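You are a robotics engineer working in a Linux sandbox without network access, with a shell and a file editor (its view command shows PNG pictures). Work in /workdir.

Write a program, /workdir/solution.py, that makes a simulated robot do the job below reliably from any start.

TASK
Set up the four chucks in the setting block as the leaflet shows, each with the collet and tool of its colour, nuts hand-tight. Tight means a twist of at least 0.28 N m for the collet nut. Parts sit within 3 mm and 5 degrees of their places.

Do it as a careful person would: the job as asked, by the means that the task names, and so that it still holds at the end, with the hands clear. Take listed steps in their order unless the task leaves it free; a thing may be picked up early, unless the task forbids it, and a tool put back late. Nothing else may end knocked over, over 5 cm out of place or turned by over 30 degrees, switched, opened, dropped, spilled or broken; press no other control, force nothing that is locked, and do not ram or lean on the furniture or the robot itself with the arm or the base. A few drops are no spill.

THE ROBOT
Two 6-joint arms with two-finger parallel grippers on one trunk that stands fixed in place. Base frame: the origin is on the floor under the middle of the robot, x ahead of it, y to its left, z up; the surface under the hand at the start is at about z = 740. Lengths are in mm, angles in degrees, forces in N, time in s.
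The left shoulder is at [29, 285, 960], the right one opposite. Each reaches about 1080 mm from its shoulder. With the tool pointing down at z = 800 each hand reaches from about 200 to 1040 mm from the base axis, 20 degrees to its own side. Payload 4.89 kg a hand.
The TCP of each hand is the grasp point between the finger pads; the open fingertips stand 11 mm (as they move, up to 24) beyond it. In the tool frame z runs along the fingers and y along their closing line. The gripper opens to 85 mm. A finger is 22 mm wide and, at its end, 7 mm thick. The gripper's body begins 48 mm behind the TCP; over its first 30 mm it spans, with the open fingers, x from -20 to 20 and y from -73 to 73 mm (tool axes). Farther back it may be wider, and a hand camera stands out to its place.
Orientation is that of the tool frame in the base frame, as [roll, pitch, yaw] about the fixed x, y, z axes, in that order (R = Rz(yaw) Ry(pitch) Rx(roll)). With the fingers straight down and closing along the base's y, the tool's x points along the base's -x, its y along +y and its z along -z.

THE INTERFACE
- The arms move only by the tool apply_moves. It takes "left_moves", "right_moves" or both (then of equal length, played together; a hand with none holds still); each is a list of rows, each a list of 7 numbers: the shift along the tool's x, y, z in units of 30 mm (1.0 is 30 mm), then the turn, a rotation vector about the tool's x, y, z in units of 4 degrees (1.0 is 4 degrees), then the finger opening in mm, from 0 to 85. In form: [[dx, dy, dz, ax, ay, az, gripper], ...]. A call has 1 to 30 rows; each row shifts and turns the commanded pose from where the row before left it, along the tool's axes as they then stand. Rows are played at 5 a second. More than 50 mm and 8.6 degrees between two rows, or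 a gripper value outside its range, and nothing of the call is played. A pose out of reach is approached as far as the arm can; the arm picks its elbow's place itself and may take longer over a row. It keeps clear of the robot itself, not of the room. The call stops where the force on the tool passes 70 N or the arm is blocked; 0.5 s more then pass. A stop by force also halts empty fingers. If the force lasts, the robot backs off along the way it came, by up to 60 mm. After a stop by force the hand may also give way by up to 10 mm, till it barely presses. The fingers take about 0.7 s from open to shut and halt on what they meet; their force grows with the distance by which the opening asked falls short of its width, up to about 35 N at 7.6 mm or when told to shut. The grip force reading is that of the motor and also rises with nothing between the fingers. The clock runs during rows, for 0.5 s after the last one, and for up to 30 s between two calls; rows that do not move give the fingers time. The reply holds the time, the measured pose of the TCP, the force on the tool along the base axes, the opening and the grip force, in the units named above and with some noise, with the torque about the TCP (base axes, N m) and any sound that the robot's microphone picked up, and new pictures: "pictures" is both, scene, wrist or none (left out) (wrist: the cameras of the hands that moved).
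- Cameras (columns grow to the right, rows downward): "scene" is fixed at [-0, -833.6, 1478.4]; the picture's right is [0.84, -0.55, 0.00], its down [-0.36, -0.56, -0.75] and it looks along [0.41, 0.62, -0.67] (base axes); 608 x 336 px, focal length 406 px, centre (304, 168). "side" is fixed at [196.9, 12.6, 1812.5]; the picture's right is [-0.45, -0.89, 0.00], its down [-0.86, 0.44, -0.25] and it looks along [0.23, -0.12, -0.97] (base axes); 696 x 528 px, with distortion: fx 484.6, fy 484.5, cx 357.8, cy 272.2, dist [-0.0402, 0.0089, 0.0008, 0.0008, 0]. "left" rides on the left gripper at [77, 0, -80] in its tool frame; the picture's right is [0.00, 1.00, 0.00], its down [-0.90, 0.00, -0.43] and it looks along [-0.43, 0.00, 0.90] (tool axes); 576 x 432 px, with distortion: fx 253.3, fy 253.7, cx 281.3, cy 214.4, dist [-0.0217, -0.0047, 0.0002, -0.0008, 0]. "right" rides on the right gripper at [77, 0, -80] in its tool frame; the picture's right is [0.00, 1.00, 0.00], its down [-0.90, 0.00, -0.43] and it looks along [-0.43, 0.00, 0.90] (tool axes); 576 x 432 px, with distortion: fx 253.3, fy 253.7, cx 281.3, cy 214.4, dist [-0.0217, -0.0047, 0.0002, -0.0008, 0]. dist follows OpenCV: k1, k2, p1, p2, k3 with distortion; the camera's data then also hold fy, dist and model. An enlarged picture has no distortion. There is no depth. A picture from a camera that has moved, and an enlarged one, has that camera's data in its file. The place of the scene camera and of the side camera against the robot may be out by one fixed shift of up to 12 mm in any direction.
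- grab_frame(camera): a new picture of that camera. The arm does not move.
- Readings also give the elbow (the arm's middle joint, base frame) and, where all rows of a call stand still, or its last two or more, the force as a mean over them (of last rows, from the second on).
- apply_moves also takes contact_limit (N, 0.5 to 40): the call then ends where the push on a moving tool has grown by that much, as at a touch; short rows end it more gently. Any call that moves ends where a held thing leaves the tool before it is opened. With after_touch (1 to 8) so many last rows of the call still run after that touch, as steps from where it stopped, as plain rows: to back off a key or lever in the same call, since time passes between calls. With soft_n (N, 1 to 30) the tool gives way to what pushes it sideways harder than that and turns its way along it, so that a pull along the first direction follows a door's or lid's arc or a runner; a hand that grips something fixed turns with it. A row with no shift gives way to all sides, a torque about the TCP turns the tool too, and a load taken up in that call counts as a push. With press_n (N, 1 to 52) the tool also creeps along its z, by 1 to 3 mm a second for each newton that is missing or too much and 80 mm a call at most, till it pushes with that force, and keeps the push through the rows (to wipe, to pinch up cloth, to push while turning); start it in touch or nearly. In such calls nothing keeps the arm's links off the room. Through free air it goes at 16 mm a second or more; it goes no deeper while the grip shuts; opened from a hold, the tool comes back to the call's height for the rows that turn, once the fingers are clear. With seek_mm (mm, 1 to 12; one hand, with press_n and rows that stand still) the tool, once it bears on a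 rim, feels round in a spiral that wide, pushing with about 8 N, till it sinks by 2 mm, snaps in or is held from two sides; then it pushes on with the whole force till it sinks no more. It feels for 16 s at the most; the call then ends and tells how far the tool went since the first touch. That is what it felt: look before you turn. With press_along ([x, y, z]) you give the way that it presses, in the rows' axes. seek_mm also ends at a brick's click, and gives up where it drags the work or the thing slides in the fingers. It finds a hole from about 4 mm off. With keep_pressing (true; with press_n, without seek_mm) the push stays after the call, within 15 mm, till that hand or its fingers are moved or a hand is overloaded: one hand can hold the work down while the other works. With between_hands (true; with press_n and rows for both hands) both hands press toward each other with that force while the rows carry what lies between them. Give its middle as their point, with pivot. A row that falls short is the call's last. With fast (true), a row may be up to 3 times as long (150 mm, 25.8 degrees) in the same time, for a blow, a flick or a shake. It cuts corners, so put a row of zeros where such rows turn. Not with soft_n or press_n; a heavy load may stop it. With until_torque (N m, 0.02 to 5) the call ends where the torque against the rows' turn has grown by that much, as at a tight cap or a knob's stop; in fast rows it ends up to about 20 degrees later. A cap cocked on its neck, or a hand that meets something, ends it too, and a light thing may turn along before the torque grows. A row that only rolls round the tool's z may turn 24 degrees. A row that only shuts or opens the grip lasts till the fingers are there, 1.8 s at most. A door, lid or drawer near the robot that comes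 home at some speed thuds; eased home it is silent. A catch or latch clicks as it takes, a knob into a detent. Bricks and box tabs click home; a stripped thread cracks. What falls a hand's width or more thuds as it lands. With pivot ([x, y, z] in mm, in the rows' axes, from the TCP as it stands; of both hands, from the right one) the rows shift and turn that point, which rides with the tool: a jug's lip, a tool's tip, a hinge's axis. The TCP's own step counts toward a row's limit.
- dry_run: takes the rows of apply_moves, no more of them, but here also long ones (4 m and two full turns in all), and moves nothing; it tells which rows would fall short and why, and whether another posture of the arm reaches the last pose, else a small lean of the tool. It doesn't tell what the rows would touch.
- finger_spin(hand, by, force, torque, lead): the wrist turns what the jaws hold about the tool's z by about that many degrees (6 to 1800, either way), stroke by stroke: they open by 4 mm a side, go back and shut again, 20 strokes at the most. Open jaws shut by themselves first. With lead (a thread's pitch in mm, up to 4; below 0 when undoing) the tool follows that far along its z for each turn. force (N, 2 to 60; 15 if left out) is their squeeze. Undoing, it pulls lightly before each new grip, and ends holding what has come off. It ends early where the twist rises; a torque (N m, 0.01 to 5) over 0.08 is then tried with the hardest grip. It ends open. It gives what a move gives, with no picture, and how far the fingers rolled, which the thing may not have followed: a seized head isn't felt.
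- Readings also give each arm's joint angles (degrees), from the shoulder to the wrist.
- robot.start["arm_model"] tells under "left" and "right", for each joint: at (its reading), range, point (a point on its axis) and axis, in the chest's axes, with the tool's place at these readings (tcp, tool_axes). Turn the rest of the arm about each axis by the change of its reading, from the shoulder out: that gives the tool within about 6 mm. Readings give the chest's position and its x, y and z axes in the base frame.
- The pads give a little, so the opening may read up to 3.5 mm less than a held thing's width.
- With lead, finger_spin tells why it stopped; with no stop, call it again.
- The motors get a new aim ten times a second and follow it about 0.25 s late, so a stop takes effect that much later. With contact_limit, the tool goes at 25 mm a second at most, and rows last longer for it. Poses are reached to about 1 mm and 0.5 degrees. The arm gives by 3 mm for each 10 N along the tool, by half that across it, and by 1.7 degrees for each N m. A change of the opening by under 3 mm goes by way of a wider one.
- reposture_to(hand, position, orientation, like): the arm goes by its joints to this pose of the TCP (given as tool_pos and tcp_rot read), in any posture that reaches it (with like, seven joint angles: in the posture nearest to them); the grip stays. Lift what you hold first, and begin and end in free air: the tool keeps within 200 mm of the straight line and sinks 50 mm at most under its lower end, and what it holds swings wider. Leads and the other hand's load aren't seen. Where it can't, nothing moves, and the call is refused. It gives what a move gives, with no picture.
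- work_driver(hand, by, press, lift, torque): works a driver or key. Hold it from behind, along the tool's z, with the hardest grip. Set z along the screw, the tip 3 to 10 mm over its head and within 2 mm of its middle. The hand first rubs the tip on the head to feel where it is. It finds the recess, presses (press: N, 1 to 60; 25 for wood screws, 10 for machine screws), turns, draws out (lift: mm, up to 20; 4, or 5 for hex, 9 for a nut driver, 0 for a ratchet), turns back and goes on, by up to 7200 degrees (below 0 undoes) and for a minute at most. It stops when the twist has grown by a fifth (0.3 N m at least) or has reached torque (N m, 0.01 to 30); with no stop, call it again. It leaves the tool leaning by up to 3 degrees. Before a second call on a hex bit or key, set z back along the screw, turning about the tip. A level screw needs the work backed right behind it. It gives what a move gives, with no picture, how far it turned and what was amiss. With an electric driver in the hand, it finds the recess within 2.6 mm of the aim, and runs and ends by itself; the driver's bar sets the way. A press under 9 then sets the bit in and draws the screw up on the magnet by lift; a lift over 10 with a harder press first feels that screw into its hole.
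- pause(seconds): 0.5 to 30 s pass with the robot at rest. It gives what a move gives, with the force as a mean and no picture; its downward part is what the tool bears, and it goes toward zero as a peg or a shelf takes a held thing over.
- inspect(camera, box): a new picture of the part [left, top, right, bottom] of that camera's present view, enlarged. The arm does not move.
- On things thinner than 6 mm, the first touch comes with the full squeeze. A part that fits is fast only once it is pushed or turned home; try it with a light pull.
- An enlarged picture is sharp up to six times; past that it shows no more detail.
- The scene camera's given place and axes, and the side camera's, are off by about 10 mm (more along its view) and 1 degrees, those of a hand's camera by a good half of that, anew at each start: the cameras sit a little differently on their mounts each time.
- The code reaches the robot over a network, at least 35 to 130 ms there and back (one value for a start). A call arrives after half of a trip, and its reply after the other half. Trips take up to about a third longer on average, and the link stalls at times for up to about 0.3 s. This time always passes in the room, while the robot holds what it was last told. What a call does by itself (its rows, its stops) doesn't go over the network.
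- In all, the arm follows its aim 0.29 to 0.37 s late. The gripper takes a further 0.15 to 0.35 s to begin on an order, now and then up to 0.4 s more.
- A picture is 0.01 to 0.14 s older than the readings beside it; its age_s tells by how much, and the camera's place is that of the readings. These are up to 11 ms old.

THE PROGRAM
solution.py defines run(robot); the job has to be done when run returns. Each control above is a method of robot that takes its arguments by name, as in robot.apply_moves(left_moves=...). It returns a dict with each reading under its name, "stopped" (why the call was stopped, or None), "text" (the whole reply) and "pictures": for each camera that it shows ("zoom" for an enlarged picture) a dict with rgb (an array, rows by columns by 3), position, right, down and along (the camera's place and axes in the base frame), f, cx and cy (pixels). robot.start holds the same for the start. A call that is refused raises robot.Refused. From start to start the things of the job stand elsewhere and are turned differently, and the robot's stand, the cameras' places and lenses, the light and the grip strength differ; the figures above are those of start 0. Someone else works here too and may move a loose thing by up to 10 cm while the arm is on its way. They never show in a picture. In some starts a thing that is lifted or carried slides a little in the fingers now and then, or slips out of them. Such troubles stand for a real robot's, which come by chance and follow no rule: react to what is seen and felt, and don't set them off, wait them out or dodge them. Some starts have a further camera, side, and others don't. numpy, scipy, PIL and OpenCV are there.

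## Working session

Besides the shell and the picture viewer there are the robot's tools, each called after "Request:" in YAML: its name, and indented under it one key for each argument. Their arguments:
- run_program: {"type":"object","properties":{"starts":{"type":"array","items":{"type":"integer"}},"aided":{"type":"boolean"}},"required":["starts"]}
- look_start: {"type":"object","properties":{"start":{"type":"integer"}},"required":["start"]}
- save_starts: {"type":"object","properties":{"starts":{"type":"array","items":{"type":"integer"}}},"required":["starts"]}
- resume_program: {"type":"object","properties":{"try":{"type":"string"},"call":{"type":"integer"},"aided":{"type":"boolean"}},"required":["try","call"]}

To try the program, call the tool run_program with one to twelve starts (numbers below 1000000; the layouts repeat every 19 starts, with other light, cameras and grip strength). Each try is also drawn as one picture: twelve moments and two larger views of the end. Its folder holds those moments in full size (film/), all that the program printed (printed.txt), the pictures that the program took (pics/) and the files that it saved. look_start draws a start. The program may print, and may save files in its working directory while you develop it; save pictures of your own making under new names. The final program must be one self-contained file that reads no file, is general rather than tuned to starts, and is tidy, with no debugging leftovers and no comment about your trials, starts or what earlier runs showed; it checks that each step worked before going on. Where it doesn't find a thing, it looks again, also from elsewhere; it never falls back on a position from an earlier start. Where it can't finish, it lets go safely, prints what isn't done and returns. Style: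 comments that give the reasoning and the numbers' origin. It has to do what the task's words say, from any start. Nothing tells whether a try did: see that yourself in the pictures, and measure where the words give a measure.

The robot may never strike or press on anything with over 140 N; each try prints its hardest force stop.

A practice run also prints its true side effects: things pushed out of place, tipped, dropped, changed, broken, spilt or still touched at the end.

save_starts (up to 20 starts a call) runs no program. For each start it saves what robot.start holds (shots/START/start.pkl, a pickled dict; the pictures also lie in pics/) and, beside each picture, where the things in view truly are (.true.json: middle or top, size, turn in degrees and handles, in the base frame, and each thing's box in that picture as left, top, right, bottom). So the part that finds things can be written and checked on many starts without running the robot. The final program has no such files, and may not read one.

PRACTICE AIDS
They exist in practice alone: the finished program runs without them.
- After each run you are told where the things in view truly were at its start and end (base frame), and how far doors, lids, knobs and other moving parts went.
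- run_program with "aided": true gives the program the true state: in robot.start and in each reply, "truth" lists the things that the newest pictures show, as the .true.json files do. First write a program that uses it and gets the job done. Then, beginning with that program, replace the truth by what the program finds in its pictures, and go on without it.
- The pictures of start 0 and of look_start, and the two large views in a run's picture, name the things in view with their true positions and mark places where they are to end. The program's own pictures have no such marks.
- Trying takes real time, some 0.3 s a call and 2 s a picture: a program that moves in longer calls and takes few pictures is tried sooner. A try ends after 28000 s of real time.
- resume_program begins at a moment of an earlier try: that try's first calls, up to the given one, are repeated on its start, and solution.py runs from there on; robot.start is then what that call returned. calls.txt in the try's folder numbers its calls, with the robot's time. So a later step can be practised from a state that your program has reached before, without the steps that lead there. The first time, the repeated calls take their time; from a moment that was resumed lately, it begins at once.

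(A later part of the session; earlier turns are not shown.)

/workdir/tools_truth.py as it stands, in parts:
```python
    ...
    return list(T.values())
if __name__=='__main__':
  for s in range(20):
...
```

```bash
cd /workdir; mkdir -p v; cat > mosaic.py <<'E'
import sys,cv2,numpy as np
def mosaic(ims,cols,out,scale=1.0,labels=None):
    ims=[cv2.imread(i) if isinstance(i,str) else i for i in ims]
    ims=[cv2.resize(i,None,fx=scale,fy=scale,interpolation=cv2.INTER_AREA if scale<1 else cv2.INTER_CUBIC) for i in ims]
    h=max(i.shape[0] for i in ims);w=max(i.shape[1] for i in ims)
    rows=(len(ims)+cols-1)//cols
    M=np.zeros((rows*h,cols*w,3),np.uint8)
    for k,i in enumerate(ims):
        r,c=divmod(k,cols)
        M[r*h:r*h+i.shape[0],c*w:c*w+i.shape[1]]=i
        if labels: cv2.putText(M,str(labels[k]),(c*w+4,r*h+16),0,0.5,(0,255,255),1)
    cv2.imwrite(out,M)
if __name__=='__main__':
    mosaic(sys.argv[4:],int(sys.argv[2]),sys.argv[1],float(sys.argv[3]),[a.split('/')[-1] for a in sys.argv[4:]])
E
python3 mosaic.py v/a.png 2 1 shots/{1,2,10,11}/pics/000_side.png;python3 mosaic.py v/b.png 2 1 shots/{13,14,17,18}/pics/000_side.png; python3 mosaic.py v/c.png 3 1 shots/{1,2,3,4,5,6,7,8,9,10,11,12}/pics/000_scene.png
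```

```text
(no output)
```

View /workdir/v/a.png

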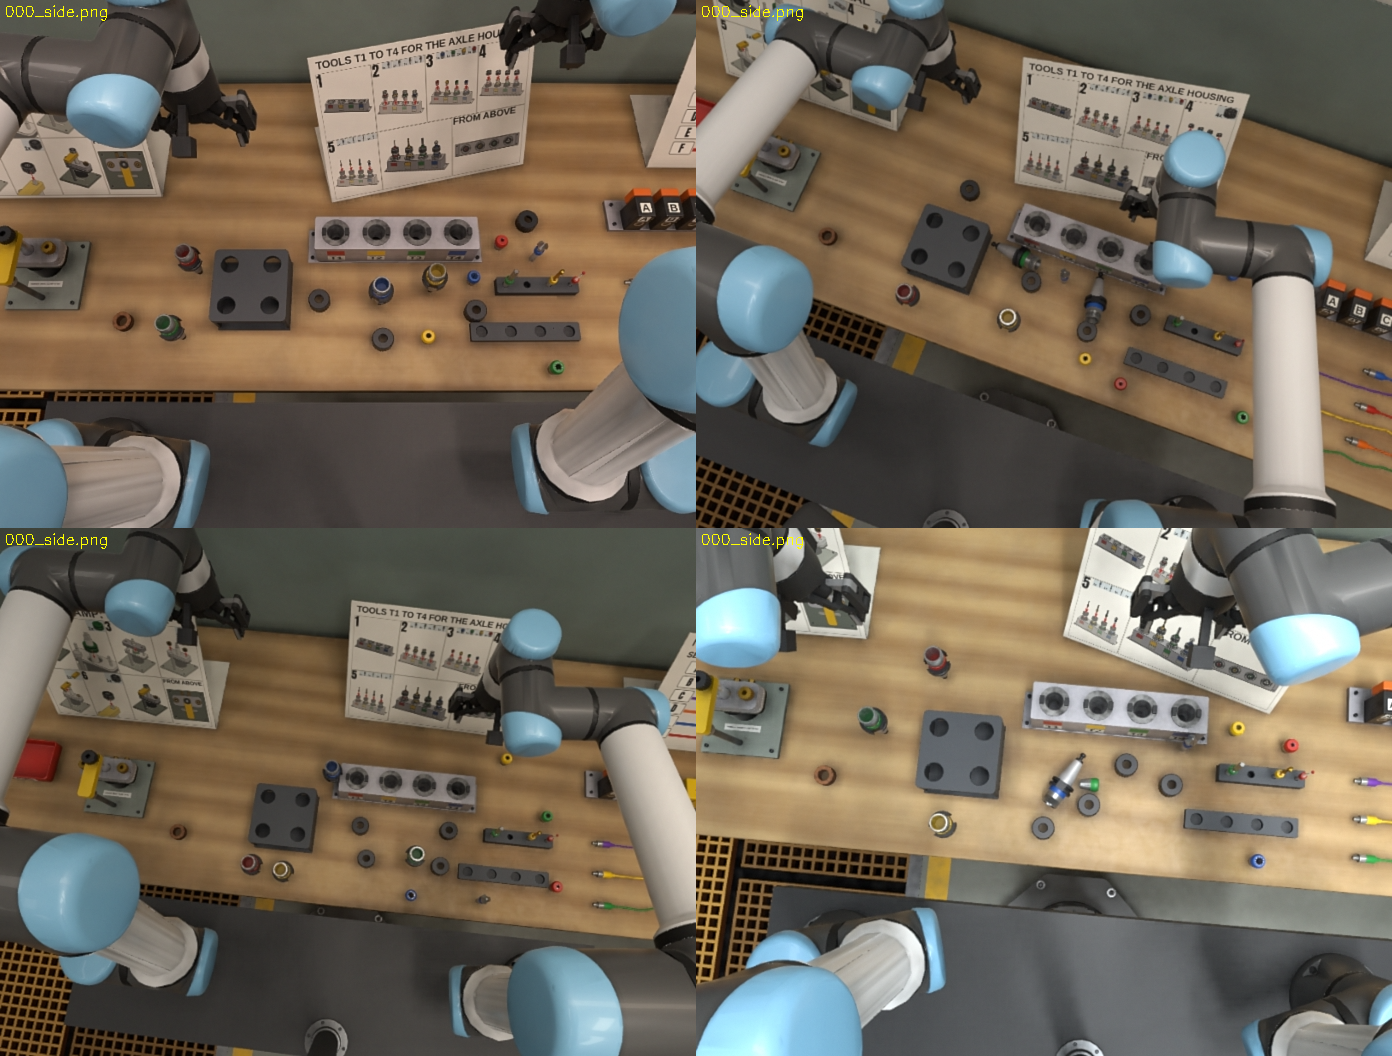

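View /workdir/v/b.png

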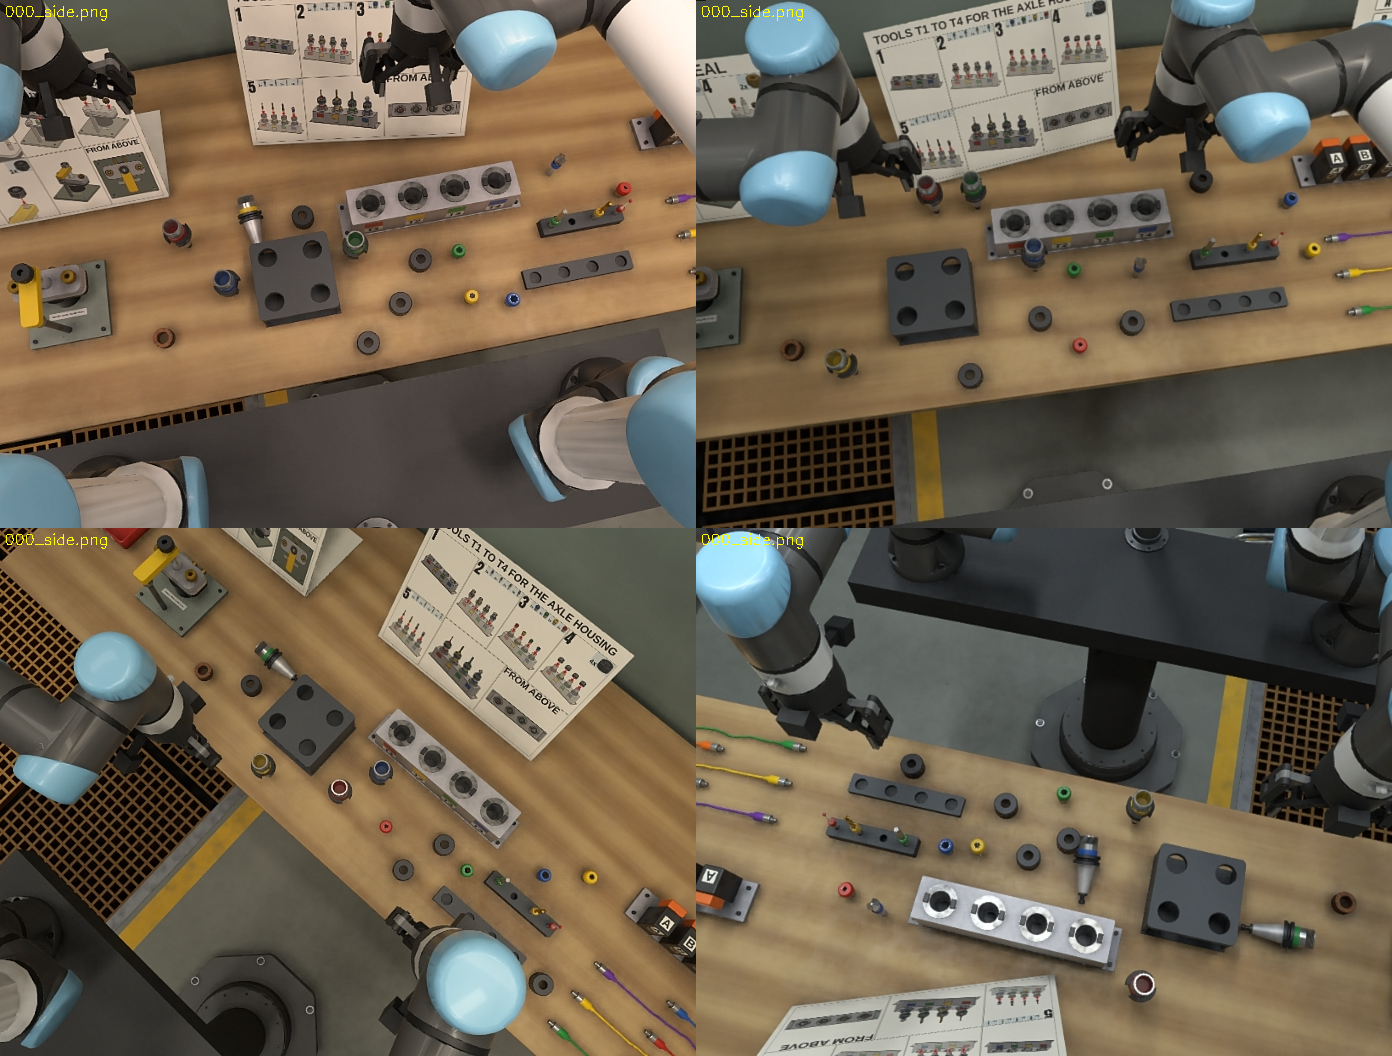

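View /workdir/v/c.png

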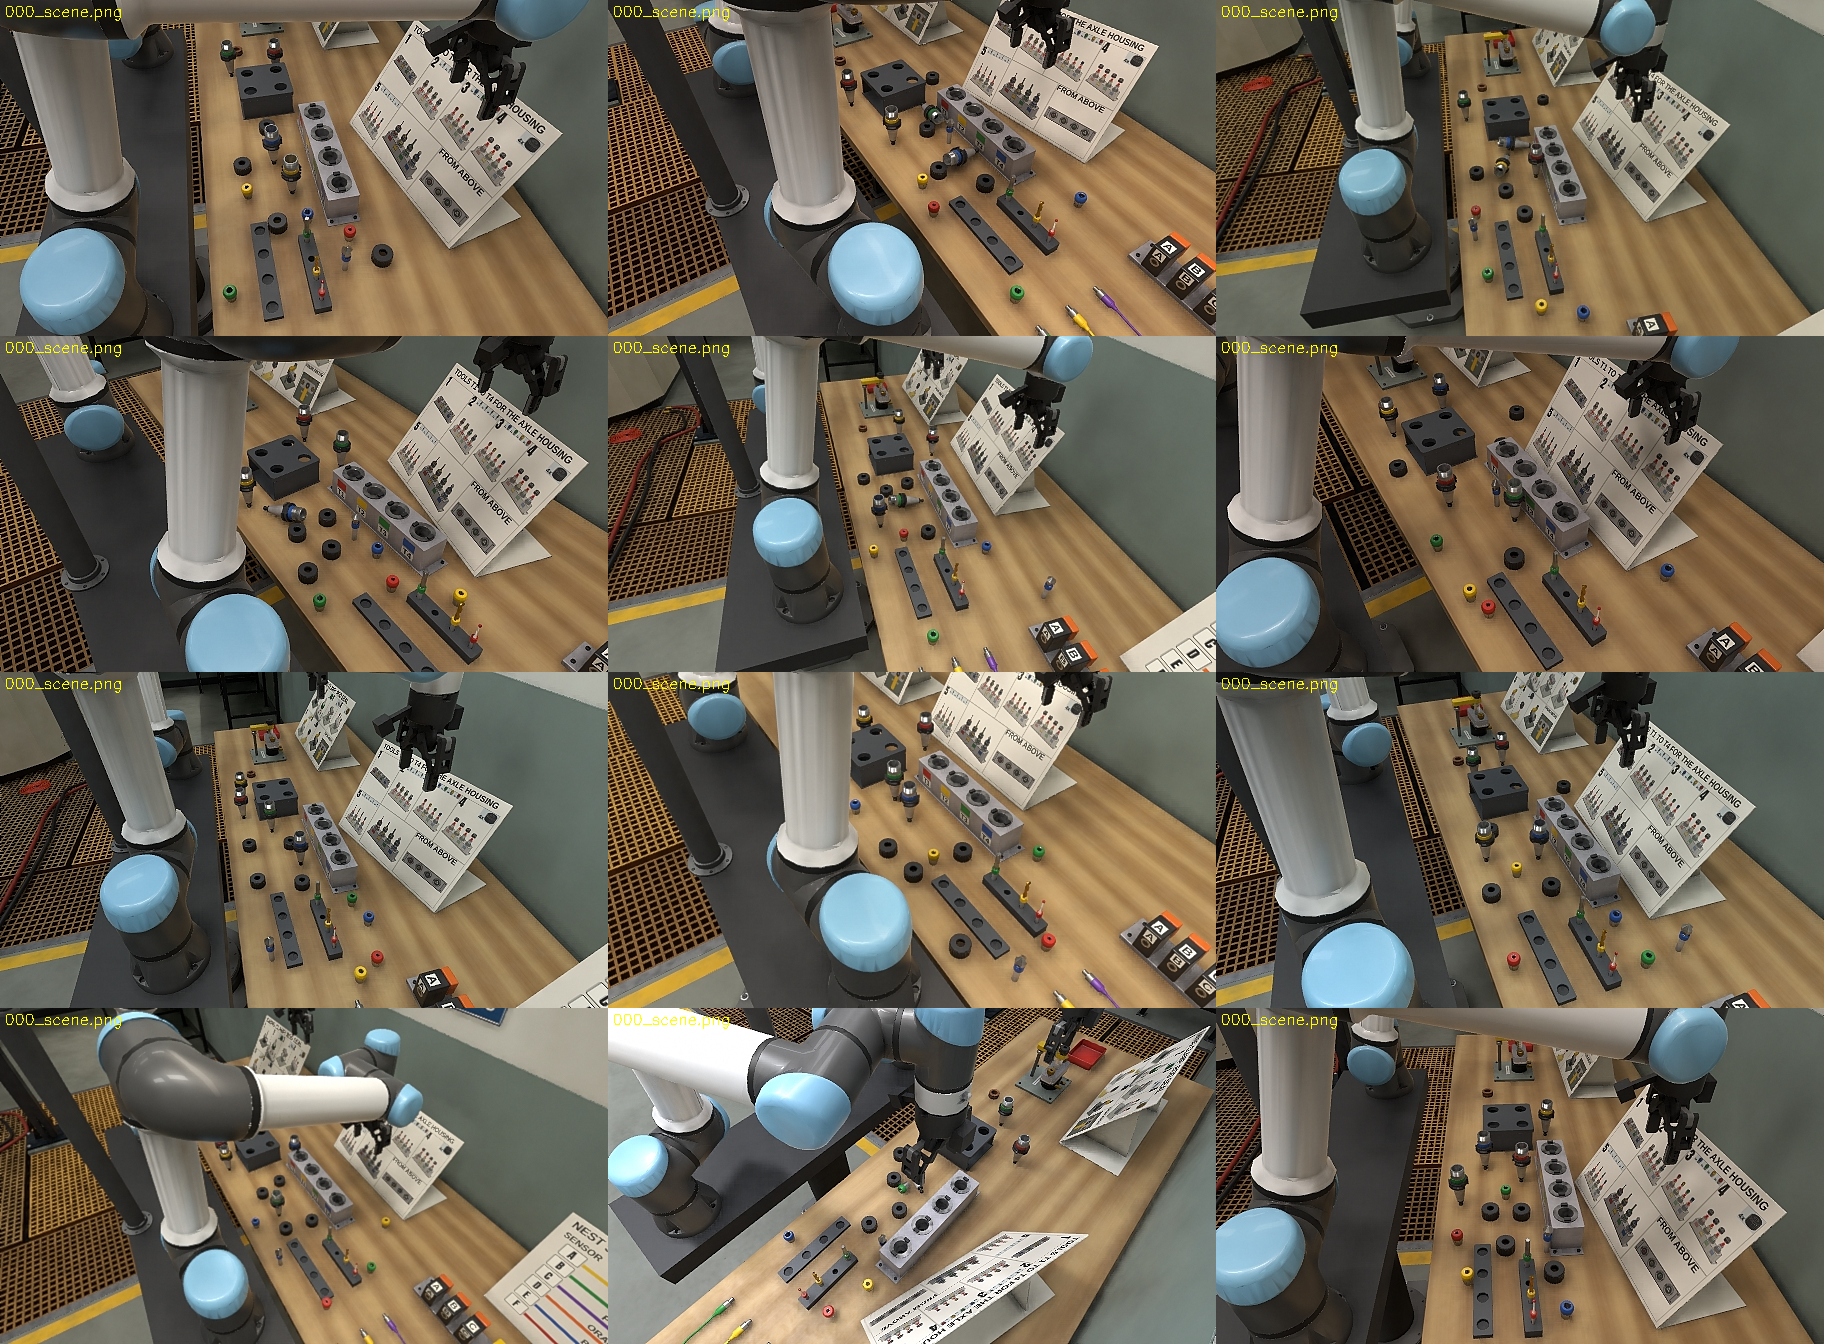

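```bash
cd /workdir; cat > base0.py <<'E'
import numpy as np, cv2, pickle
from scipy.spatial.transform import Rotation as Rot
def Rof(rpy): return Rot.from_euler('xyz',rpy,degrees=True).as_matrix()
DOWN=np.diag([-1.,1,-1])
def Rz(a): return Rot.from_euler('z',a,degrees=True).as_matrix()
def Ry(a): return Rot.from_euler('y',a,degrees=True).as_matrix()
def Rx(a): return Rot.from_euler('x',a,degrees=True).as_matrix()
class B:
    def __init__(s,robot):
        s.r=robot; s.last=robot.start; s.grip={'left':85,'right':85}
    def pose(s,h): return np.array(s.last[h+'_tool_pos']),Rof(s.last[h+'_tcp_rot'])
    def rows(s,p0,R0,p1,R1,g,mm=40,deg=8):
        rv=Rot.from_matrix(R0.T@R1).as_rotvec()
        n=int(max(1,np.ceil(np.linalg.norm(p1-p0)/mm),np.ceil(np.degrees(np.linalg.norm(rv))/deg)))
        out=[];R=R0
        for i in range(n):
            d=R.T@(p1-p0)/n
            out.append([*(d/30),*(np.degrees(rv)/n/4),g]); R=R@Rot.from_rotvec(rv/n).as_matrix()
        return [[float(x) for x in r] for r in out]
    def go(s,h,p,R=None,g=None,mm=40,deg=8,**k):
        p0,R0=s.pose(h)
        if R is None:R=R0
        if g is not None:s.grip[h]=g
        rows=s.rows(p0,R0,np.array(p,float),R,s.grip[h],mm,deg)
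        while rows:
            s.last=s.r.apply_moves(**{h+'_moves':rows[:30]},**k); rows=rows[30:]
            if s.last['stopped']: print('STOP',s.last['stopped']);break
        p1,R1=s.pose(h)
        print('go',h,np.round(p,1),'err',np.round(p1-p,2),np.round(np.degrees(Rot.from_matrix(R1@R.T).as_rotvec()),2),'t',s.last['t'],'F',s.last[h+'_force'],'M',s.last[h+'_moment'],'o',s.last[h+'_opening'],s.last[h+'_grasp_force'])
        return s.last
    def look(s,h,target,dist,yaw,elev):
        # camera looks at target from dist, elev = angle below horizontal
        R=Rz(yaw)@Ry(-(90-elev-25.4))@DOWN
        along=R@np.array([-0.429,0,0.9033])
        c=np.array(target)-dist*along
        s.go(h,c-R@np.array([77,0,-80.]),R)
    def zoom(s,h,P,r,name):
        pic=s.r.grab_frame(camera=h)['pictures'][h]
        d=np.array(P)-pic['position']; z=d@pic['along']
        u=pic['cx']+pic['f']*(d@pic['right'])/z; v=pic['cy']+pic['f']*(d@pic['down'])/z; w=pic['f']*r/z
        out=s.r.inspect(camera=h,box=[int(u-w*4/3),int(v-w),int(u+w*4/3),int(v+w)])
        z=out['pictures']['zoom']; print(name,out['text'],{k:v for k,v in z.items() if k!='rgb'},z['rgb'].shape)
        cv2.imwrite(name+'.png',z['rgb'][:,:,::-1]); pickle.dump(z,open(name+'.pkl','wb'))
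E
cat base0.py > solution.py; cat >> solution.py <<'E'
def run(robot):
    b=B(robot)
    print(robot.start.get('truth'))
    b.go('left',[500,400,1100],DOWN)
    b.go('right',[640,-130,1080],Ry(-30)@DOWN,pictures='both')
    print(b.last['text'])
    for i,box in enumerate([[100,0,460,270],[100,40,260,160],[210,40,370,160],[320,40,480,160],[100,140,260,260],[210,140,370,260],[320,140,480,260]]):
        o=robot.inspect(camera='right',box=box)
        print(o['text'],{k:v for k,v in o['pictures']['zoom'].items() if k!='rgb'},o['pictures']['zoom']['rgb'].shape)
E
```

```text
(no output)
```

Request:
run_program:
  starts: [0]
  aided: true

```text
start 0: the program ran to its end; ended at 4 s after 9 calls; force stops 0; side effects: none; picture: runs/002_start0/film.png
truly, at the start (base frame, mm): red-ringed chuck middle [418.0, 207.0, 797.0], turned -162.0 degrees; red collet middle [566.0, -613.0, 757.0], turned -141.0 degrees; red-collared touch stylus middle [490.0, -558.0, 788.0], turned -90.0 degrees; yellow-ringed chuck middle [336.0, -86.0, 797.0], turned 100.0 degrees; yellow collet middle [424.0, -606.0, 757.0], turned -65.0 degrees; yellow-collared twist drill middle [490.0, -516.0, 793.0], turned -90.0 degrees; green-ringed chuck middle [462.0, -82.0, 760.0], turned -89.0 degrees; green collet middle [321.0, -152.0, 751.0], turned -88.0 degrees; green-collared reamer middle [490.0, -432.0, 791.0], turned -90.0 degrees; blue-ringed chuck middle [379.0, -163.0, 760.0], turned -65.0 degrees; blue collet middle [337.0, -295.0, 757.0], turned -77.0 degrees; blue-collared countersink middle [499.0, -354.0, 780.0], turned 18.0 degrees; collet nut middle [585.0, 151.0, 752.0], turned -78.0 degrees; collet nut middle [491.0, -272.0, 752.0], turned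 -174.0 degrees; collet nut middle [588.0, 29.0, 752.0], turned 103.0 degrees; collet nut middle [470.0, -206.0, 752.0], turned -82.0 degrees
truly, at the end (base frame, mm): red-ringed chuck middle [418.0, 207.0, 797.0], turned -162.0 degrees; red collet middle [566.0, -613.0, 757.0], turned -141.0 degrees; red-collared touch stylus middle [490.0, -558.0, 788.0], turned -90.0 degrees; yellow-ringed chuck middle [336.0, -86.0, 797.0], turned 100.0 degrees; yellow collet middle [424.0, -606.0, 757.0], turned -65.0 degrees; yellow-collared twist drill middle [490.0, -516.0, 793.0], turned -90.0 degrees; green-ringed chuck middle [462.0, -82.0, 760.0], turned -89.0 degrees; green collet middle [321.0, -152.0, 751.0], turned -88.0 degrees; green-collared reamer middle [490.0, -432.0, 791.0], turned -90.0 degrees; blue-ringed chuck middle [379.0, -163.0, 760.0], turned -65.0 degrees; blue collet middle [337.0, -295.0, 757.0], turned -77.0 degrees; blue-collared countersink middle [499.0, -354.0, 780.0], turned 18.0 degrees; collet nut middle [585.0, 151.0, 752.0], turned -78.0 degrees; collet nut middle [491.0, -272.0, 752.0], turned -174.0 degrees; collet nut middle [588.0, 29.0, 752.0], turned 103.0 degrees; collet nut middle [470.0, -206.0, 752.0], turned -82.0 degrees
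.7, 30.1, -179.9]
right_force: [0.3, 0.7, -0.8]
right_moment: [-0.01, -0.01, -0.01]
right_opening: 85.0
right_grasp_force: 0.2
right_joint angles: [18.3, 9.7, 0.0, 100.6, 139.1, 99.3, 15.8]
right_elbow: [126.8, -391.2, 1381.1]
right joints allow a turn about the tool's z of: [160.0, -190.0]
chest position: [-0.1, -0.1, 959.8]
chest axes: [[1.0, 0.0, 0.0], [0.0, 1.0, 0.0], [0.0, 0.0, 1.0]]
1.54 times; it has an f, cx and cy of its own {'position': array([ 534.5, -128.7, 1111. ]), 'right': array([ 9.0e-04,  1.0e+00, -1.9e-03]), 'down': array([0.567 , 0.001 , 0.8238]), 'along': array([ 0.8238, -0.0018, -0.567 ]), 'f': 390.2, 'cx': 289.3, 'cy': 345.6, 'age_s': 0.035} (435, 576, 3)
3.49 times; it has an f, cx and cy of its own {'position': array([ 534.5, -128.8, 1110.9]), 'right': array([ 1.3e-03,  1.0e+00, -3.0e-04]), 'down': array([ 5.670e-01, -5.000e-04,  8.238e-01]), 'along': array([ 0.8238, -0.0012, -0.567 ]), 'f': 884.8, 'cx': 650.1, 'cy': 624.9, 'age_s': 0.028} (435, 576, 3)
3.55 times; it has an f, cx and cy of its own {'position': array([ 534.5, -128.9, 1110.7]), 'right': array([1.2e-03, 1.0e+00, 4.0e-04]), 'down': array([ 0.5666, -0.001 ,  0.824 ]), 'along': array([ 8.240e-01, -7.000e-04, -5.666e-01]), 'f': 898.3, 'cx': 255.7, 'cy': 627.8, 'age_s': 0.055} (435, 576, 3)
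3.45 times; it has an f, cx and cy of its own {'position': array([ 534.6, -129. , 1110.6]), 'right': array([1.2e-03, 1.0e+00, 8.0e-04]), 'down': array([ 0.5667, -0.0014,  0.8239]), 'along': array([ 8.239e-01, -5.000e-04, -5.667e-01]), 'f': 873.5, 'cx': -134.0, 'cy': 622.1, 'age_s': 0.038} (435, 576, 3)
3.54 times; it has an f, cx and cy of its own {'position': array([ 534.6, -129. , 1110.6]), 'right': array([0.0011, 1.    , 0.001 ]), 'down': array([ 0.5668, -0.0014,  0.8239]), 'along': array([ 8.239e-01, -3.000e-04, -5.668e-01]), 'f': 897.8, 'cx': 651.4, 'cy': 269.5, 'age_s': 0.055} (435, 576, 3)
3.58 times; it has an f, cx and cy of its own {'position': array([ 534.5, -129. , 1110.7]), 'right': array([0.001 , 1.    , 0.0011]), 'down': array([ 0.5668, -0.0014,  0.8239]), 'along': array([ 8.239e-01, -2.000e-04, -5.668e-01]), 'f': 907.9, 'cx': 256.2, 'cy': 269.6, 'age_s': 0.048} (435, 576, 3)
3.51 times; it has an f, cx and cy of its own {'position': array([ 534.5, -129. , 1110.7]), 'right': array([0.001 , 1.    , 0.0011]), 'down': array([ 0.5667, -0.0015,  0.8239]), 'along': array([ 8.239e-01, -1.000e-04, -5.667e-01]), 'f': 888.9, 'cx': -136.0, 'cy': 269.3, 'age_s': 0.041} (435, 576, 3)
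```

```bash
cd /workdir; ls runs/002_start0 runs/002_start0/*/; cat runs/002_start0/calls.txt; cut -c1-600 runs/002_start0/printed.txt | head -30; python3 -c "
from mosaic import *
import glob
f=sorted(glob.glob('runs/002_start0/pics/*zoom.png'))
mosaic([cv2.imread(x)[::-1,::-1] for x in f[:1]+f[:0:-1]],3,'v/a.png')"
```

```text
runs/002_start0:
calls.txt
film
film.png
pics
printed.txt
solution.py

runs/002_start0/film/:
00_0s.png
01_0s.png
02_0s.png
03_4s.png
04_4s.png
05_4s.png
06_4s.png
07_4s.png
08_4s.png
09_4s.png
10_4s.png
11_4s.png

runs/002_start0/pics/:
000_left.json
000_left.png
000_right.json
000_right.png
000_scene.json
000_scene.png
000_side.json
000_side.png
002_right.json
002_right.png
002_scene.json
002_scene.png
003_zoom.json
003_zoom.png
004_zoom.json
004_zoom.png
005_zoom.json
005_zoom.png
006_zoom.json
006_zoom.png
007_zoom.json
007_zoom.png
008_zoom.json
008_zoom.png
009_zoom.json
009_zoom.png
1 1.9 s apply_moves
2 4.0 s apply_moves
3 4.1 s inspect
4 4.1 s inspect
5 4.2 s inspect
6 4.2 s inspect
7 4.3 s inspect
8 4.3 s inspect
9 4.4 s inspect
[{'name': 'red-ringed chuck', 'centre': [418.0, 207.0, 797.0], 'size': [43.0, 46.0, 114.0], 'yaw': -162.0, 'tilt': 0, 'foot_top_z': [740.0, 854.0]}, {'name': 'red collet', 'centre': [566.0, -613.0, 757.0], 'size': [26.0, 24.0, 34.0], 'yaw': -141.0, 'tilt': 0, 'foot_top_z': [740.0, 774.0]}, {'name': 'red-collared touch stylus', 'centre': [490.0, -558.0, 788.0], 'size': [12.0, 12.0, 90.0], 'yaw': -90.0, 'tilt': 0, 'foot_top_z': [743.0, 833.0]}, {'name': 'yellow-ringed chuck', 'centre': [336.0, -86.0, 797.0], 'size': [43.0, 46.0, 114.0], 'yaw': 100.0, 'tilt': 0, 'foot_top_z': [740.0, 854.0]}, {'n
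go left [ 500  400 1100] err [ 1.2 -0.8 -1.4] [-0.2 -0.1 -0.1] t 1.9 F [-0.4, 0.4, 0.2] M [0.08, -0.01, 0.03] o 85.2 0.1
go right [ 640 -130 1080] err [-0.1  1.4  1.1] [-0.26 -0.1  -0.05] t 4.0 F [0.3, 0.7, -0.8] M [-0.01, -0.01, -0.01] o 85.0 0.2
t: 4.0
left_tool_pos: [501.3, 399.3, 1098.4]
left_tcp_rot: [180.0, 0.0, -180.0]
left_force: [-0.2, 0.3, 0.5]
left_moment: [0.04, 0.02, 0.01]
left_opening: 85.2
left_grasp_force: 0.1
left_joint angles: [-15.0, -9.4, 0.0, 105.1, 95.7, 90.0, -15.0]
left_elbow: [-3.1, 393.5, 1381.5]
right_tool_pos: [639.9, -128.6, 1081.1]
right_tcp_rot: [-179.7, 30.1, -179.9]
right_force: [0.3, 0.7, -0.8]
right_moment: [-0.01, -0.01, -0.01]
right_opening: 85.0
right_grasp_force: 0.2
right_joint angles: [18.3, 9.7, 0.0, 100.6, 139.1, 99.3, 15.8]
right_elbow: [126.8, -391.2, 1381.1]
right joints allow a turn about the tool's z of: [160.0, -190.0]
chest position: [-0.1, -0.1, 959.8]
chest axes: [[1.0, 0.0, 0.0], [0.0, 1.0, 0.0], [0.0, 0.0, 1.0]]
1.54 times; it has an f, cx and cy of its own {'position': array([ 534.5, -128.7, 1111. ]), 'right': array([ 9.0e-04,  1.0e+00, -1.9e-03]), 'down': array([0.567 , 0.001 , 0.8238]), 'along': array([ 0.8238, -0.0018, -0.567 ]), 'f': 390.2, 'cx': 289.3, 'cy': 345.6, 'age_s': 0.035} (435, 576, 3)
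3.49 times; it has an f, cx and cy of its own {'position': array([ 534.5, -128.8, 1110.9]), 'right': array([ 1.3e-03,  1.0e+00, -3.0e-04]), 'down': array([ 5.670e-01, -5.000e-04,  8.238e-01]), 'along': array([ 0.8238, -0.0012, -0.567 ]), 'f': 884.8, 'cx': 650.1, 'cy': 624.9, 'age_s': 0.028} (435, 576, 3)
3.55 times; it has an f, cx and cy of its own {'position': array([ 534.5, -128.9, 1110.7]), 'right': array([1.2e-03, 1.0e+00, 4.0e-04]), 'down': array([ 0.5666, -0.001 ,  0.824 ]), 'along': array([ 8.240e-01, -7.000e-04, -5.666e-01]), 'f': 898.3, 'cx': 255.7, 'cy': 627.8, 'age_s': 0.055} (435, 576, 3)
3.45 times; it has an f, cx and cy of its own {'position': array([ 534.6, -129. , 1110.6]), 'right': array([1.2e-03, 1.0e+00, 8.0e-04]), 'down': array([ 0.5667, -0.0014,  0.8239]), 'along': array([ 8.239e-01, -5.000e-04, -5.667e-01]), 'f': 873.5, 'cx': -134.0, 'cy': 622.1, 'age_s': 0.038} (435, 576, 3)
3.54 times; it has an f, cx and cy of its own {'position': array([ 534.6, -129. , 1110.6]), 'right': array([0.0011, 1.    , 0.001 ]), 'down': array([ 0.5668, -0.0014,  0.8239]), 'along': array([ 8.239e-01, -3.000e-04, -5.668e-01]), 'f': 897.8, 'cx': 651.4, 'cy': 269.5, 'age_s': 0.055} (435, 576, 3)
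3.58 times; it has an f, cx and cy of its own {'position': array([ 534.5, -129. , 1110.7]), 'right': array([0.001 , 1.    , 0.0011]), 'down': array([ 0.5668, -0.0014,  0.8239]), 'along': array([ 8.239e-01, -2.000e-04, -5.668e-01]), 'f': 907.9, 'cx': 256.2, 'cy': 269.6, 'age_s': 0.048} (435, 576, 3)
3.51 times; it has an f, cx and cy of its own {'position': array([ 534.5, -129. , 1110.7]), 'right': array([0.001 , 1.    , 0.0011]), 'down': array([ 0.5667, -0.0015,  0.8239]), 'along': array([ 8.239e-01, -1.000e-04, -5.667e-01]), 'f': 888.9, 'cx': -136.0, 'cy': 269.3, 'age_s': 0.041} (435, 576, 3)
```

View /workdir/v/a.png

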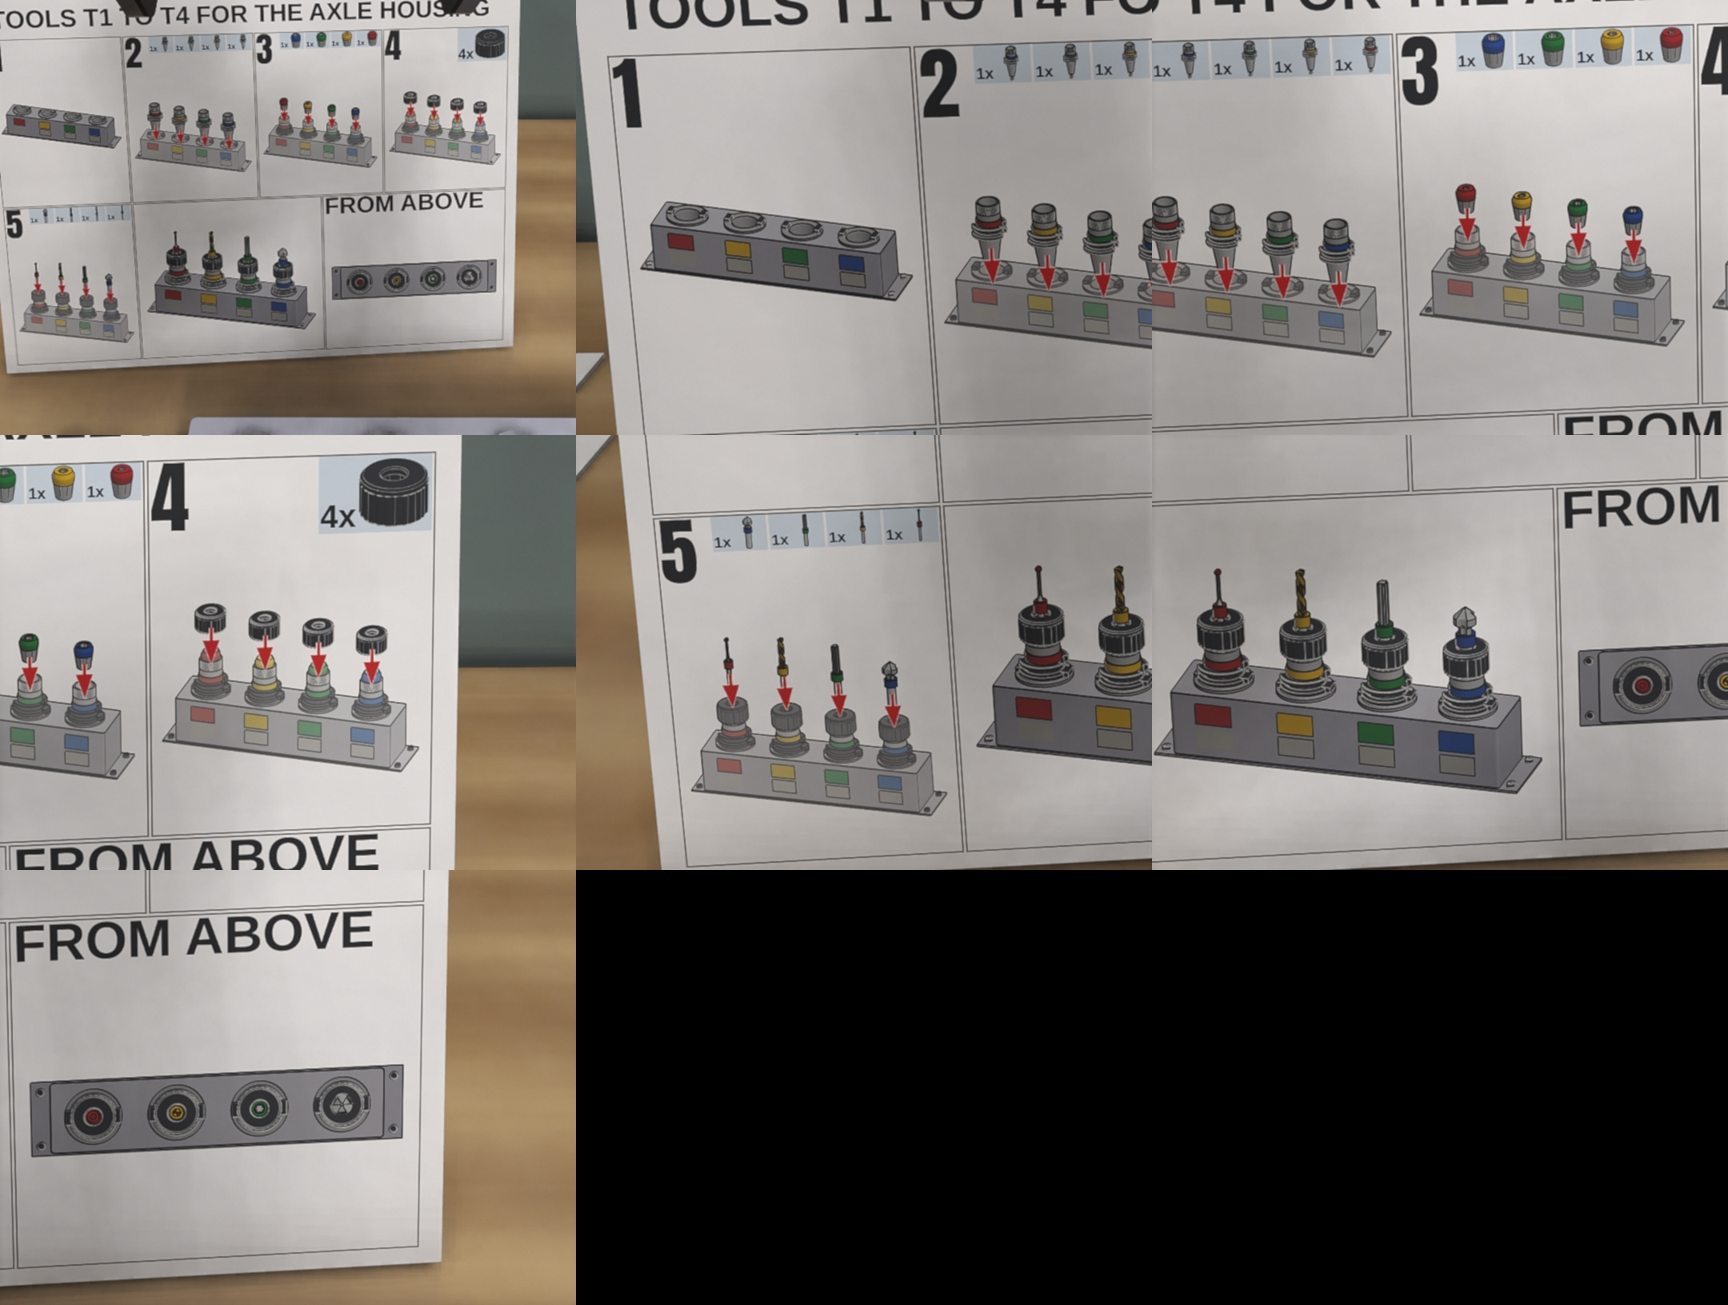

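```bash
cd /workdir; sed -i "s/print(name,out\['text'\].*$/print(name,out['text'])/" base0.py; cat base0.py > solution.py; cat >> solution.py <<'E'
def run(robot):
    b=B(robot)
    def L(h,P,dist,yaw,el,r,name):
        b.look(h,P,dist,yaw,el); b.last=robot.pause(seconds=1); b.zoom(h,P,r,name)
    b.go('right',[600,-450,1100],DOWN)
    L('left',[418,207,797],260,0,89,40,'chuck_top')
    L('left',[418,207,797],260,0,55,65,'chuck_55')
    L('left',[418,207,797],300,-72,50,65,'chuck_50b')
    L('left',[418,207,797],300,-72,20,65,'chuck_20b')
    L('left',[418,207,797],300,-72,50,65,'chuck_50c')
    L('left',[418,207,797],300,18,50,65,'chuck_50d')
    L('left',[418,207,797],240,18,35,65,'chuck_35d')
    L('left',[585,151,752],300,0,65,40,'nut_65')
    L('left',[585,151,752],200,0,89,30,'nut_top')
    L('left',[585,151,752],300,-90,60,30,'nut_60')
    L('left',[585,151,752],220,-90,30,30,'nut_30')
    b.go('left',[500,400,1100],DOWN)
    L('right',[462,-82,760],280,0,89,70,'lying_top')
    L('right',[580,-180,800],280,0,89,140,'block_top')
    L('right',[580,-215,800],200,0,89,40,'sock_top')
    L('right',[580,-215,800],220,0,45,50,'sock_45')
    L('right',[321,-152,751],300,0,89,30,'lcollet_top')
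    L('right',[424,-606,757],300,0,89,30,'collet_top0')
    L('right',[424,-606,757],220,0,89,25,'collet_top')
    L('right',[424,-606,757],200,0,35,25,'collet_35')
    L('right',[490,-537,790],260,0,25,60,'tools_a')
    L('right',[490,-393,790],260,0,25,60,'tools_b')
E
```

```text
(no output)
```

Request:
run_program:
  starts: [0]
  aided: true

```text
start 0: the program crashed; ended at 79 s after 86 calls; force stops 0; side effects: none; picture: runs/003_start0/film.png
truly, at the start (base frame, mm): red-ringed chuck middle [418.0, 207.0, 797.0], turned -162.0 degrees; red collet middle [566.0, -613.0, 757.0], turned -141.0 degrees; red-collared touch stylus middle [490.0, -558.0, 788.0], turned -90.0 degrees; yellow-ringed chuck middle [336.0, -86.0, 797.0], turned 100.0 degrees; yellow collet middle [424.0, -606.0, 757.0], turned -65.0 degrees; yellow-collared twist drill middle [490.0, -516.0, 793.0], turned -90.0 degrees; green-ringed chuck middle [462.0, -82.0, 760.0], turned -89.0 degrees; green collet middle [321.0, -152.0, 751.0], turned -88.0 degrees; green-collared reamer middle [490.0, -432.0, 791.0], turned -90.0 degrees; blue-ringed chuck middle [379.0, -163.0, 760.0], turned -65.0 degrees; blue collet middle [337.0, -295.0, 757.0], turned -77.0 degrees; blue-collared countersink middle [499.0, -354.0, 780.0], turned 18.0 degrees; collet nut middle [585.0, 151.0, 752.0], turned -78.0 degrees; collet nut middle [491.0, -272.0, 752.0], turned -174.0 degrees; collet nut middle [588.0, 29.0, 752.0], turned 103.0 degrees; collet nut middle [470.0, -206.0, 752.0], turned -82.0 degrees
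truly, at the end (base frame, mm): red-ringed chuck middle [418.0, 207.0, 797.0], turned -162.0 degrees; red collet middle [566.0, -613.0, 757.0], turned -141.0 degrees; red-collared touch stylus middle [490.0, -558.0, 788.0], turned -90.0 degrees; yellow-ringed chuck middle [336.0, -86.0, 797.0], turned 100.0 degrees; yellow collet middle [424.0, -606.0, 757.0], turned -65.0 degrees; yellow-collared twist drill middle [490.0, -516.0, 793.0], turned -90.0 degrees; green-ringed chuck middle [462.0, -82.0, 760.0], turned -89.0 degrees; green collet middle [321.0, -152.0, 751.0], turned -88.0 degrees; green-collared reamer middle [490.0, -432.0, 791.0], turned -90.0 degrees; blue-ringed chuck middle [379.0, -163.0, 760.0], turned -65.0 degrees; blue collet middle [337.0, -295.0, 757.0], turned -77.0 degrees; blue-collared countersink middle [499.0, -354.0, 780.0], turned 18.0 degrees; collet nut middle [585.0, 151.0, 752.0], turned -78.0 degrees; collet nut middle [491.0, -272.0, 752.0], turned -174.0 degrees; collet nut middle [588.0, 29.0, 752.0], turned 103.0 degrees; collet nut middle [470.0, -206.0, 752.0], turned -82.0 degrees
] M [0.03, 0.02, -0.03] o 85.0 0.1
block_top 1.68 times; it has an f, cx and cy of its own
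go right [ 613.6 -215.   895.3] err [ 1.13 -1.6   0.9 ] [-0.09  0.2   0.24] t 53.4 F [-0.4, -0.1, 0.0] M [0.0, -0.01, 0.01] o 85.0 0.0
sock_top 4.25 times; it has an f, cx and cy of its own
go right [ 523.8 -215.   906. ] err [-1.5   2.3   0.08] [-0.19 -0.1  -0.17] t 57.0 F [-0.1, 0.4, -0.2] M [0.0, -0.02, 0.03] o 85.0 0.0
sock_45 3.75 times; it has an f, cx and cy of its own
go right [ 352.8 -152.   946.3] err [ 0.48 -2.   -0.39] [ 0.09 -0.1  -0.34] t 60.7 F [0.2, -0.2, -0.2] M [-0.05, 0.01, 0.01] o 85.0 0.0
lcollet_top 8.46 times; it has an f, cx and cy of its own
go right [ 455.8 -606.   952.3] err [3.18 1.4  0.61] [ 0.09 -0.1  -0.04] t 65.4 F [-0.3, -0.9, -0.5] M [0.0, 0.0, 0.04] o 85.0 0.0
collet_top0 8.46 times; it has an f, cx and cy of its own
go right [ 457.2 -606.   872.3] err [-0.12  0.3  -1.6 ] [-0.09 -0.    0.04] t 68.4 F [0.6, 0.0, -0.3] M [0.01, 0.02, -0.01] o 85.0 0.1
collet_top 7.38 times; it has an f, cx and cy of its own
go right [ 366.6 -606.   840.2] err [-1.33 -0.4   0.72] [ 0.35 -0.1   0.3 ] t 72.2 F [-0.1, 0.1, -0.8] M [0.0, 0.0, 0.0] o 85.0 0.1
collet_35 6.77 times; it has an f, cx and cy of its own
go right [ 364.7 -537.   887.3] err [  0.52 -68.   -45.6 ] [0.15 9.6  0.31] t 74.8 F [-0.6, 0.2, 0.3] M [0.0, 0.0, 0.03] o 85.0 0.0
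tools_a 3.31 times; it has an f, cx and cy of its own
go right [ 364.7 -393.   887.3] err [   0.52 -212.    -45.6 ] [0.15 9.6  0.31] t 77.4 F [-0.6, 0.9, -0.1] M [-0.01, 0.0, 0.02] o 85.0 0.1
Traceback (most recent call last):
  File "solution.py", line 70, in run
    L('right',[490,-393,790],260,0,25,60,'tools_b')
    ~^^^^^^^^^^^^^^^^^^^^^^^^^^^^^^^^^^^^^^^^^^^^^^
  File "solution.py", line 47, in L
    b.look(h,P,dist,yaw,el); b.last=robot.pause(seconds=1); b.zoom(h,P,r,name)
                                                            ~~~~~~^^^^^^^^^^^^
  File "solution.py", line 41, in zoom
    out=s.r.inspect(camera=h,box=[int(u-w*4/3),int(v-w),int(u+w*4/3),int(v+w)])
Refused: 592 is not a number from 0 to 576
```

```bash
cd /workdir; R=runs/003_start0; grep ^go $R/printed.txt | cut -c1-95; ls $R; python3 -c "
from mosaic import *
n='chuck_top chuck_55 chuck_20b chuck_50d chuck_35d lying_top block_top sock_top sock_45'.split()
mosaic([cv2.imread('$R/'+x+'.png')[::-1,::-1].copy() for x in n],3,'v/a.png',labels=n)
n='nut_top nut_60 nut_30 lcollet_top collet_top collet_35 tools_a'.split()
mosaic([cv2.imread('$R/'+x+'.png')[::-1,::-1].copy() for x in n],3,'v/b.png',labels=n)
"
```

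```text
go right [ 600 -450 1100] err [ 0.8 -1.1  1. ] [-0.  -0.2 -0. ] t 1.3 F [-0.4, -0.7, -0.5] M [0
go left [450.5 207.  952.3] err [ 0.08  2.4  -0.1 ] [-0.27  0.    0.02] t 2.8 F [0.9, 0.5, 0.2]
go left [358.1 207.  943.9] err [ 0.28 -1.6   0.97] [0.1  0.2  0.12] t 6.2 F [-0.6, 0.0, -0.5] 
go left [387.7 300.4 968.8] err [-1.26 -0.97 -0.29] [-0.1  -0.03  0.  ] t 10.6 F [-0.7, 0.2, 0.
go left [365.2 369.6 896.7] err [-0.18 -1.25  0.11] [-0.02  0.07 -0.17] t 13.9 F [0.6, -0.6, -0
go left [387.7 300.4 968.8] err [ 1.24  0.83 -0.19] [0.32 0.   0.22] t 17.1 F [0.2, -0.6, 0.6] 
go left [324.6 176.7 968.8] err [-0.73  0.64 -0.49] [ 0.12 -0.07  0.03] t 21.9 F [0.5, 0.5, 0.6
go left [332.3 179.1 903.1] err [ 0.93 -0.15  1.08] [-0.29  0.33  0.1 ] t 24.7 F [0.2, 0.3, 0.4
go left [534.6 151.  943.3] err [-0.23 -1.7   2.05] [ 0.1 -0.  -0.3] t 28.2 F [-0.7, 0.0, 0.3] 
go left [618.6 151.  847.3] err [ 0.13  0.6  -1.6 ] [-0.09  0.1   0.04] t 31.5 F [1.4, -0.3, 0.
go left [585.  217.9 938.2] err [-1.7   0.25 -0.33] [ 0.1 -0.  -0.1] t 36.2 F [-0.5, -0.1, 0.1]
go left [585.  232.7 839.9] err [0.   0.78 0.24] [-0.2  -0.08  0.26] t 39.4 F [-0.2, 0.0, -0.3]
go left [ 500  400 1100] err [ 0.3 -0.2  1.2] [ 0.1 -0.1  0. ] t 44.2 F [0.4, -0.2, 0.4] M [0.0
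go right [494.2 -82.  935.3] err [-2.17  1.6  -2.29] [-0.  -0.2 -0.1] t 47.1 F [0.3, 0.1, 0.1] 
go right [ 612.2 -180.   975.3] err [1.53 1.3  1.51] [-0.09  0.1   0.24] t 50.5 F [-0.4, 0.9, -
go right [ 613.6 -215.   895.3] err [ 1.13 -1.6   0.9 ] [-0.09  0.2   0.24] t 53.4 F [-0.4, -0.
go right [ 523.8 -215.   906. ] err [-1.5   2.3   0.08] [-0.19 -0.1  -0.17] t 57.0 F [-0.1, 0.4
go right [ 352.8 -152.   946.3] err [ 0.48 -2.   -0.39] [ 0.09 -0.1  -0.34] t 60.7 F [0.2, -0.2
go right [ 455.8 -606.   952.3] err [3.18 1.4  0.61] [ 0.09 -0.1  -0.04] t 65.4 F [-0.3, -0.9, 
go right [ 457.2 -606.   872.3] err [-0.12  0.3  -1.6 ] [-0.09 -0.    0.04] t 68.4 F [0.6, 0.0,
go right [ 366.6 -606.   840.2] err [-1.33 -0.4   0.72] [ 0.35 -0.1   0.3 ] t 72.2 F [-0.1, 0.1
go right [ 364.7 -537.   887.3] err [  0.52 -68.   -45.6 ] [0.15 9.6  0.31] t 74.8 F [-0.6, 0.2
go right [ 364.7 -393.   887.3] err [   0.52 -212.    -45.6 ] [0.15 9.6  0.31] t 77.4 F [-0.6, 
block_top.pkl
block_top.png
calls.txt
chuck_20b.pkl
chuck_20b.png
chuck_35d.pkl
chuck_35d.png
chuck_50b.pkl
chuck_50b.png
chuck_50c.pkl
chuck_50c.png
chuck_50d.pkl
chuck_50d.png
chuck_55.pkl
chuck_55.png
chuck_top.pkl
chuck_top.png
collet_35.pkl
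collet_35.png
collet_top.pkl
collet_top.png
collet_top0.pkl
collet_top0.png
film
film.png
lcollet_top.pkl
lcollet_top.png
lying_top.pkl
lying_top.png
nut_30.pkl
nut_30.png
nut_60.pkl
nut_60.png
nut_65.pkl
nut_65.png
nut_top.pkl
nut_top.png
pics
printed.txt
sock_45.pkl
sock_45.png
sock_top.pkl
sock_top.png
solution.py
tools_a.pkl
tools_a.png
```

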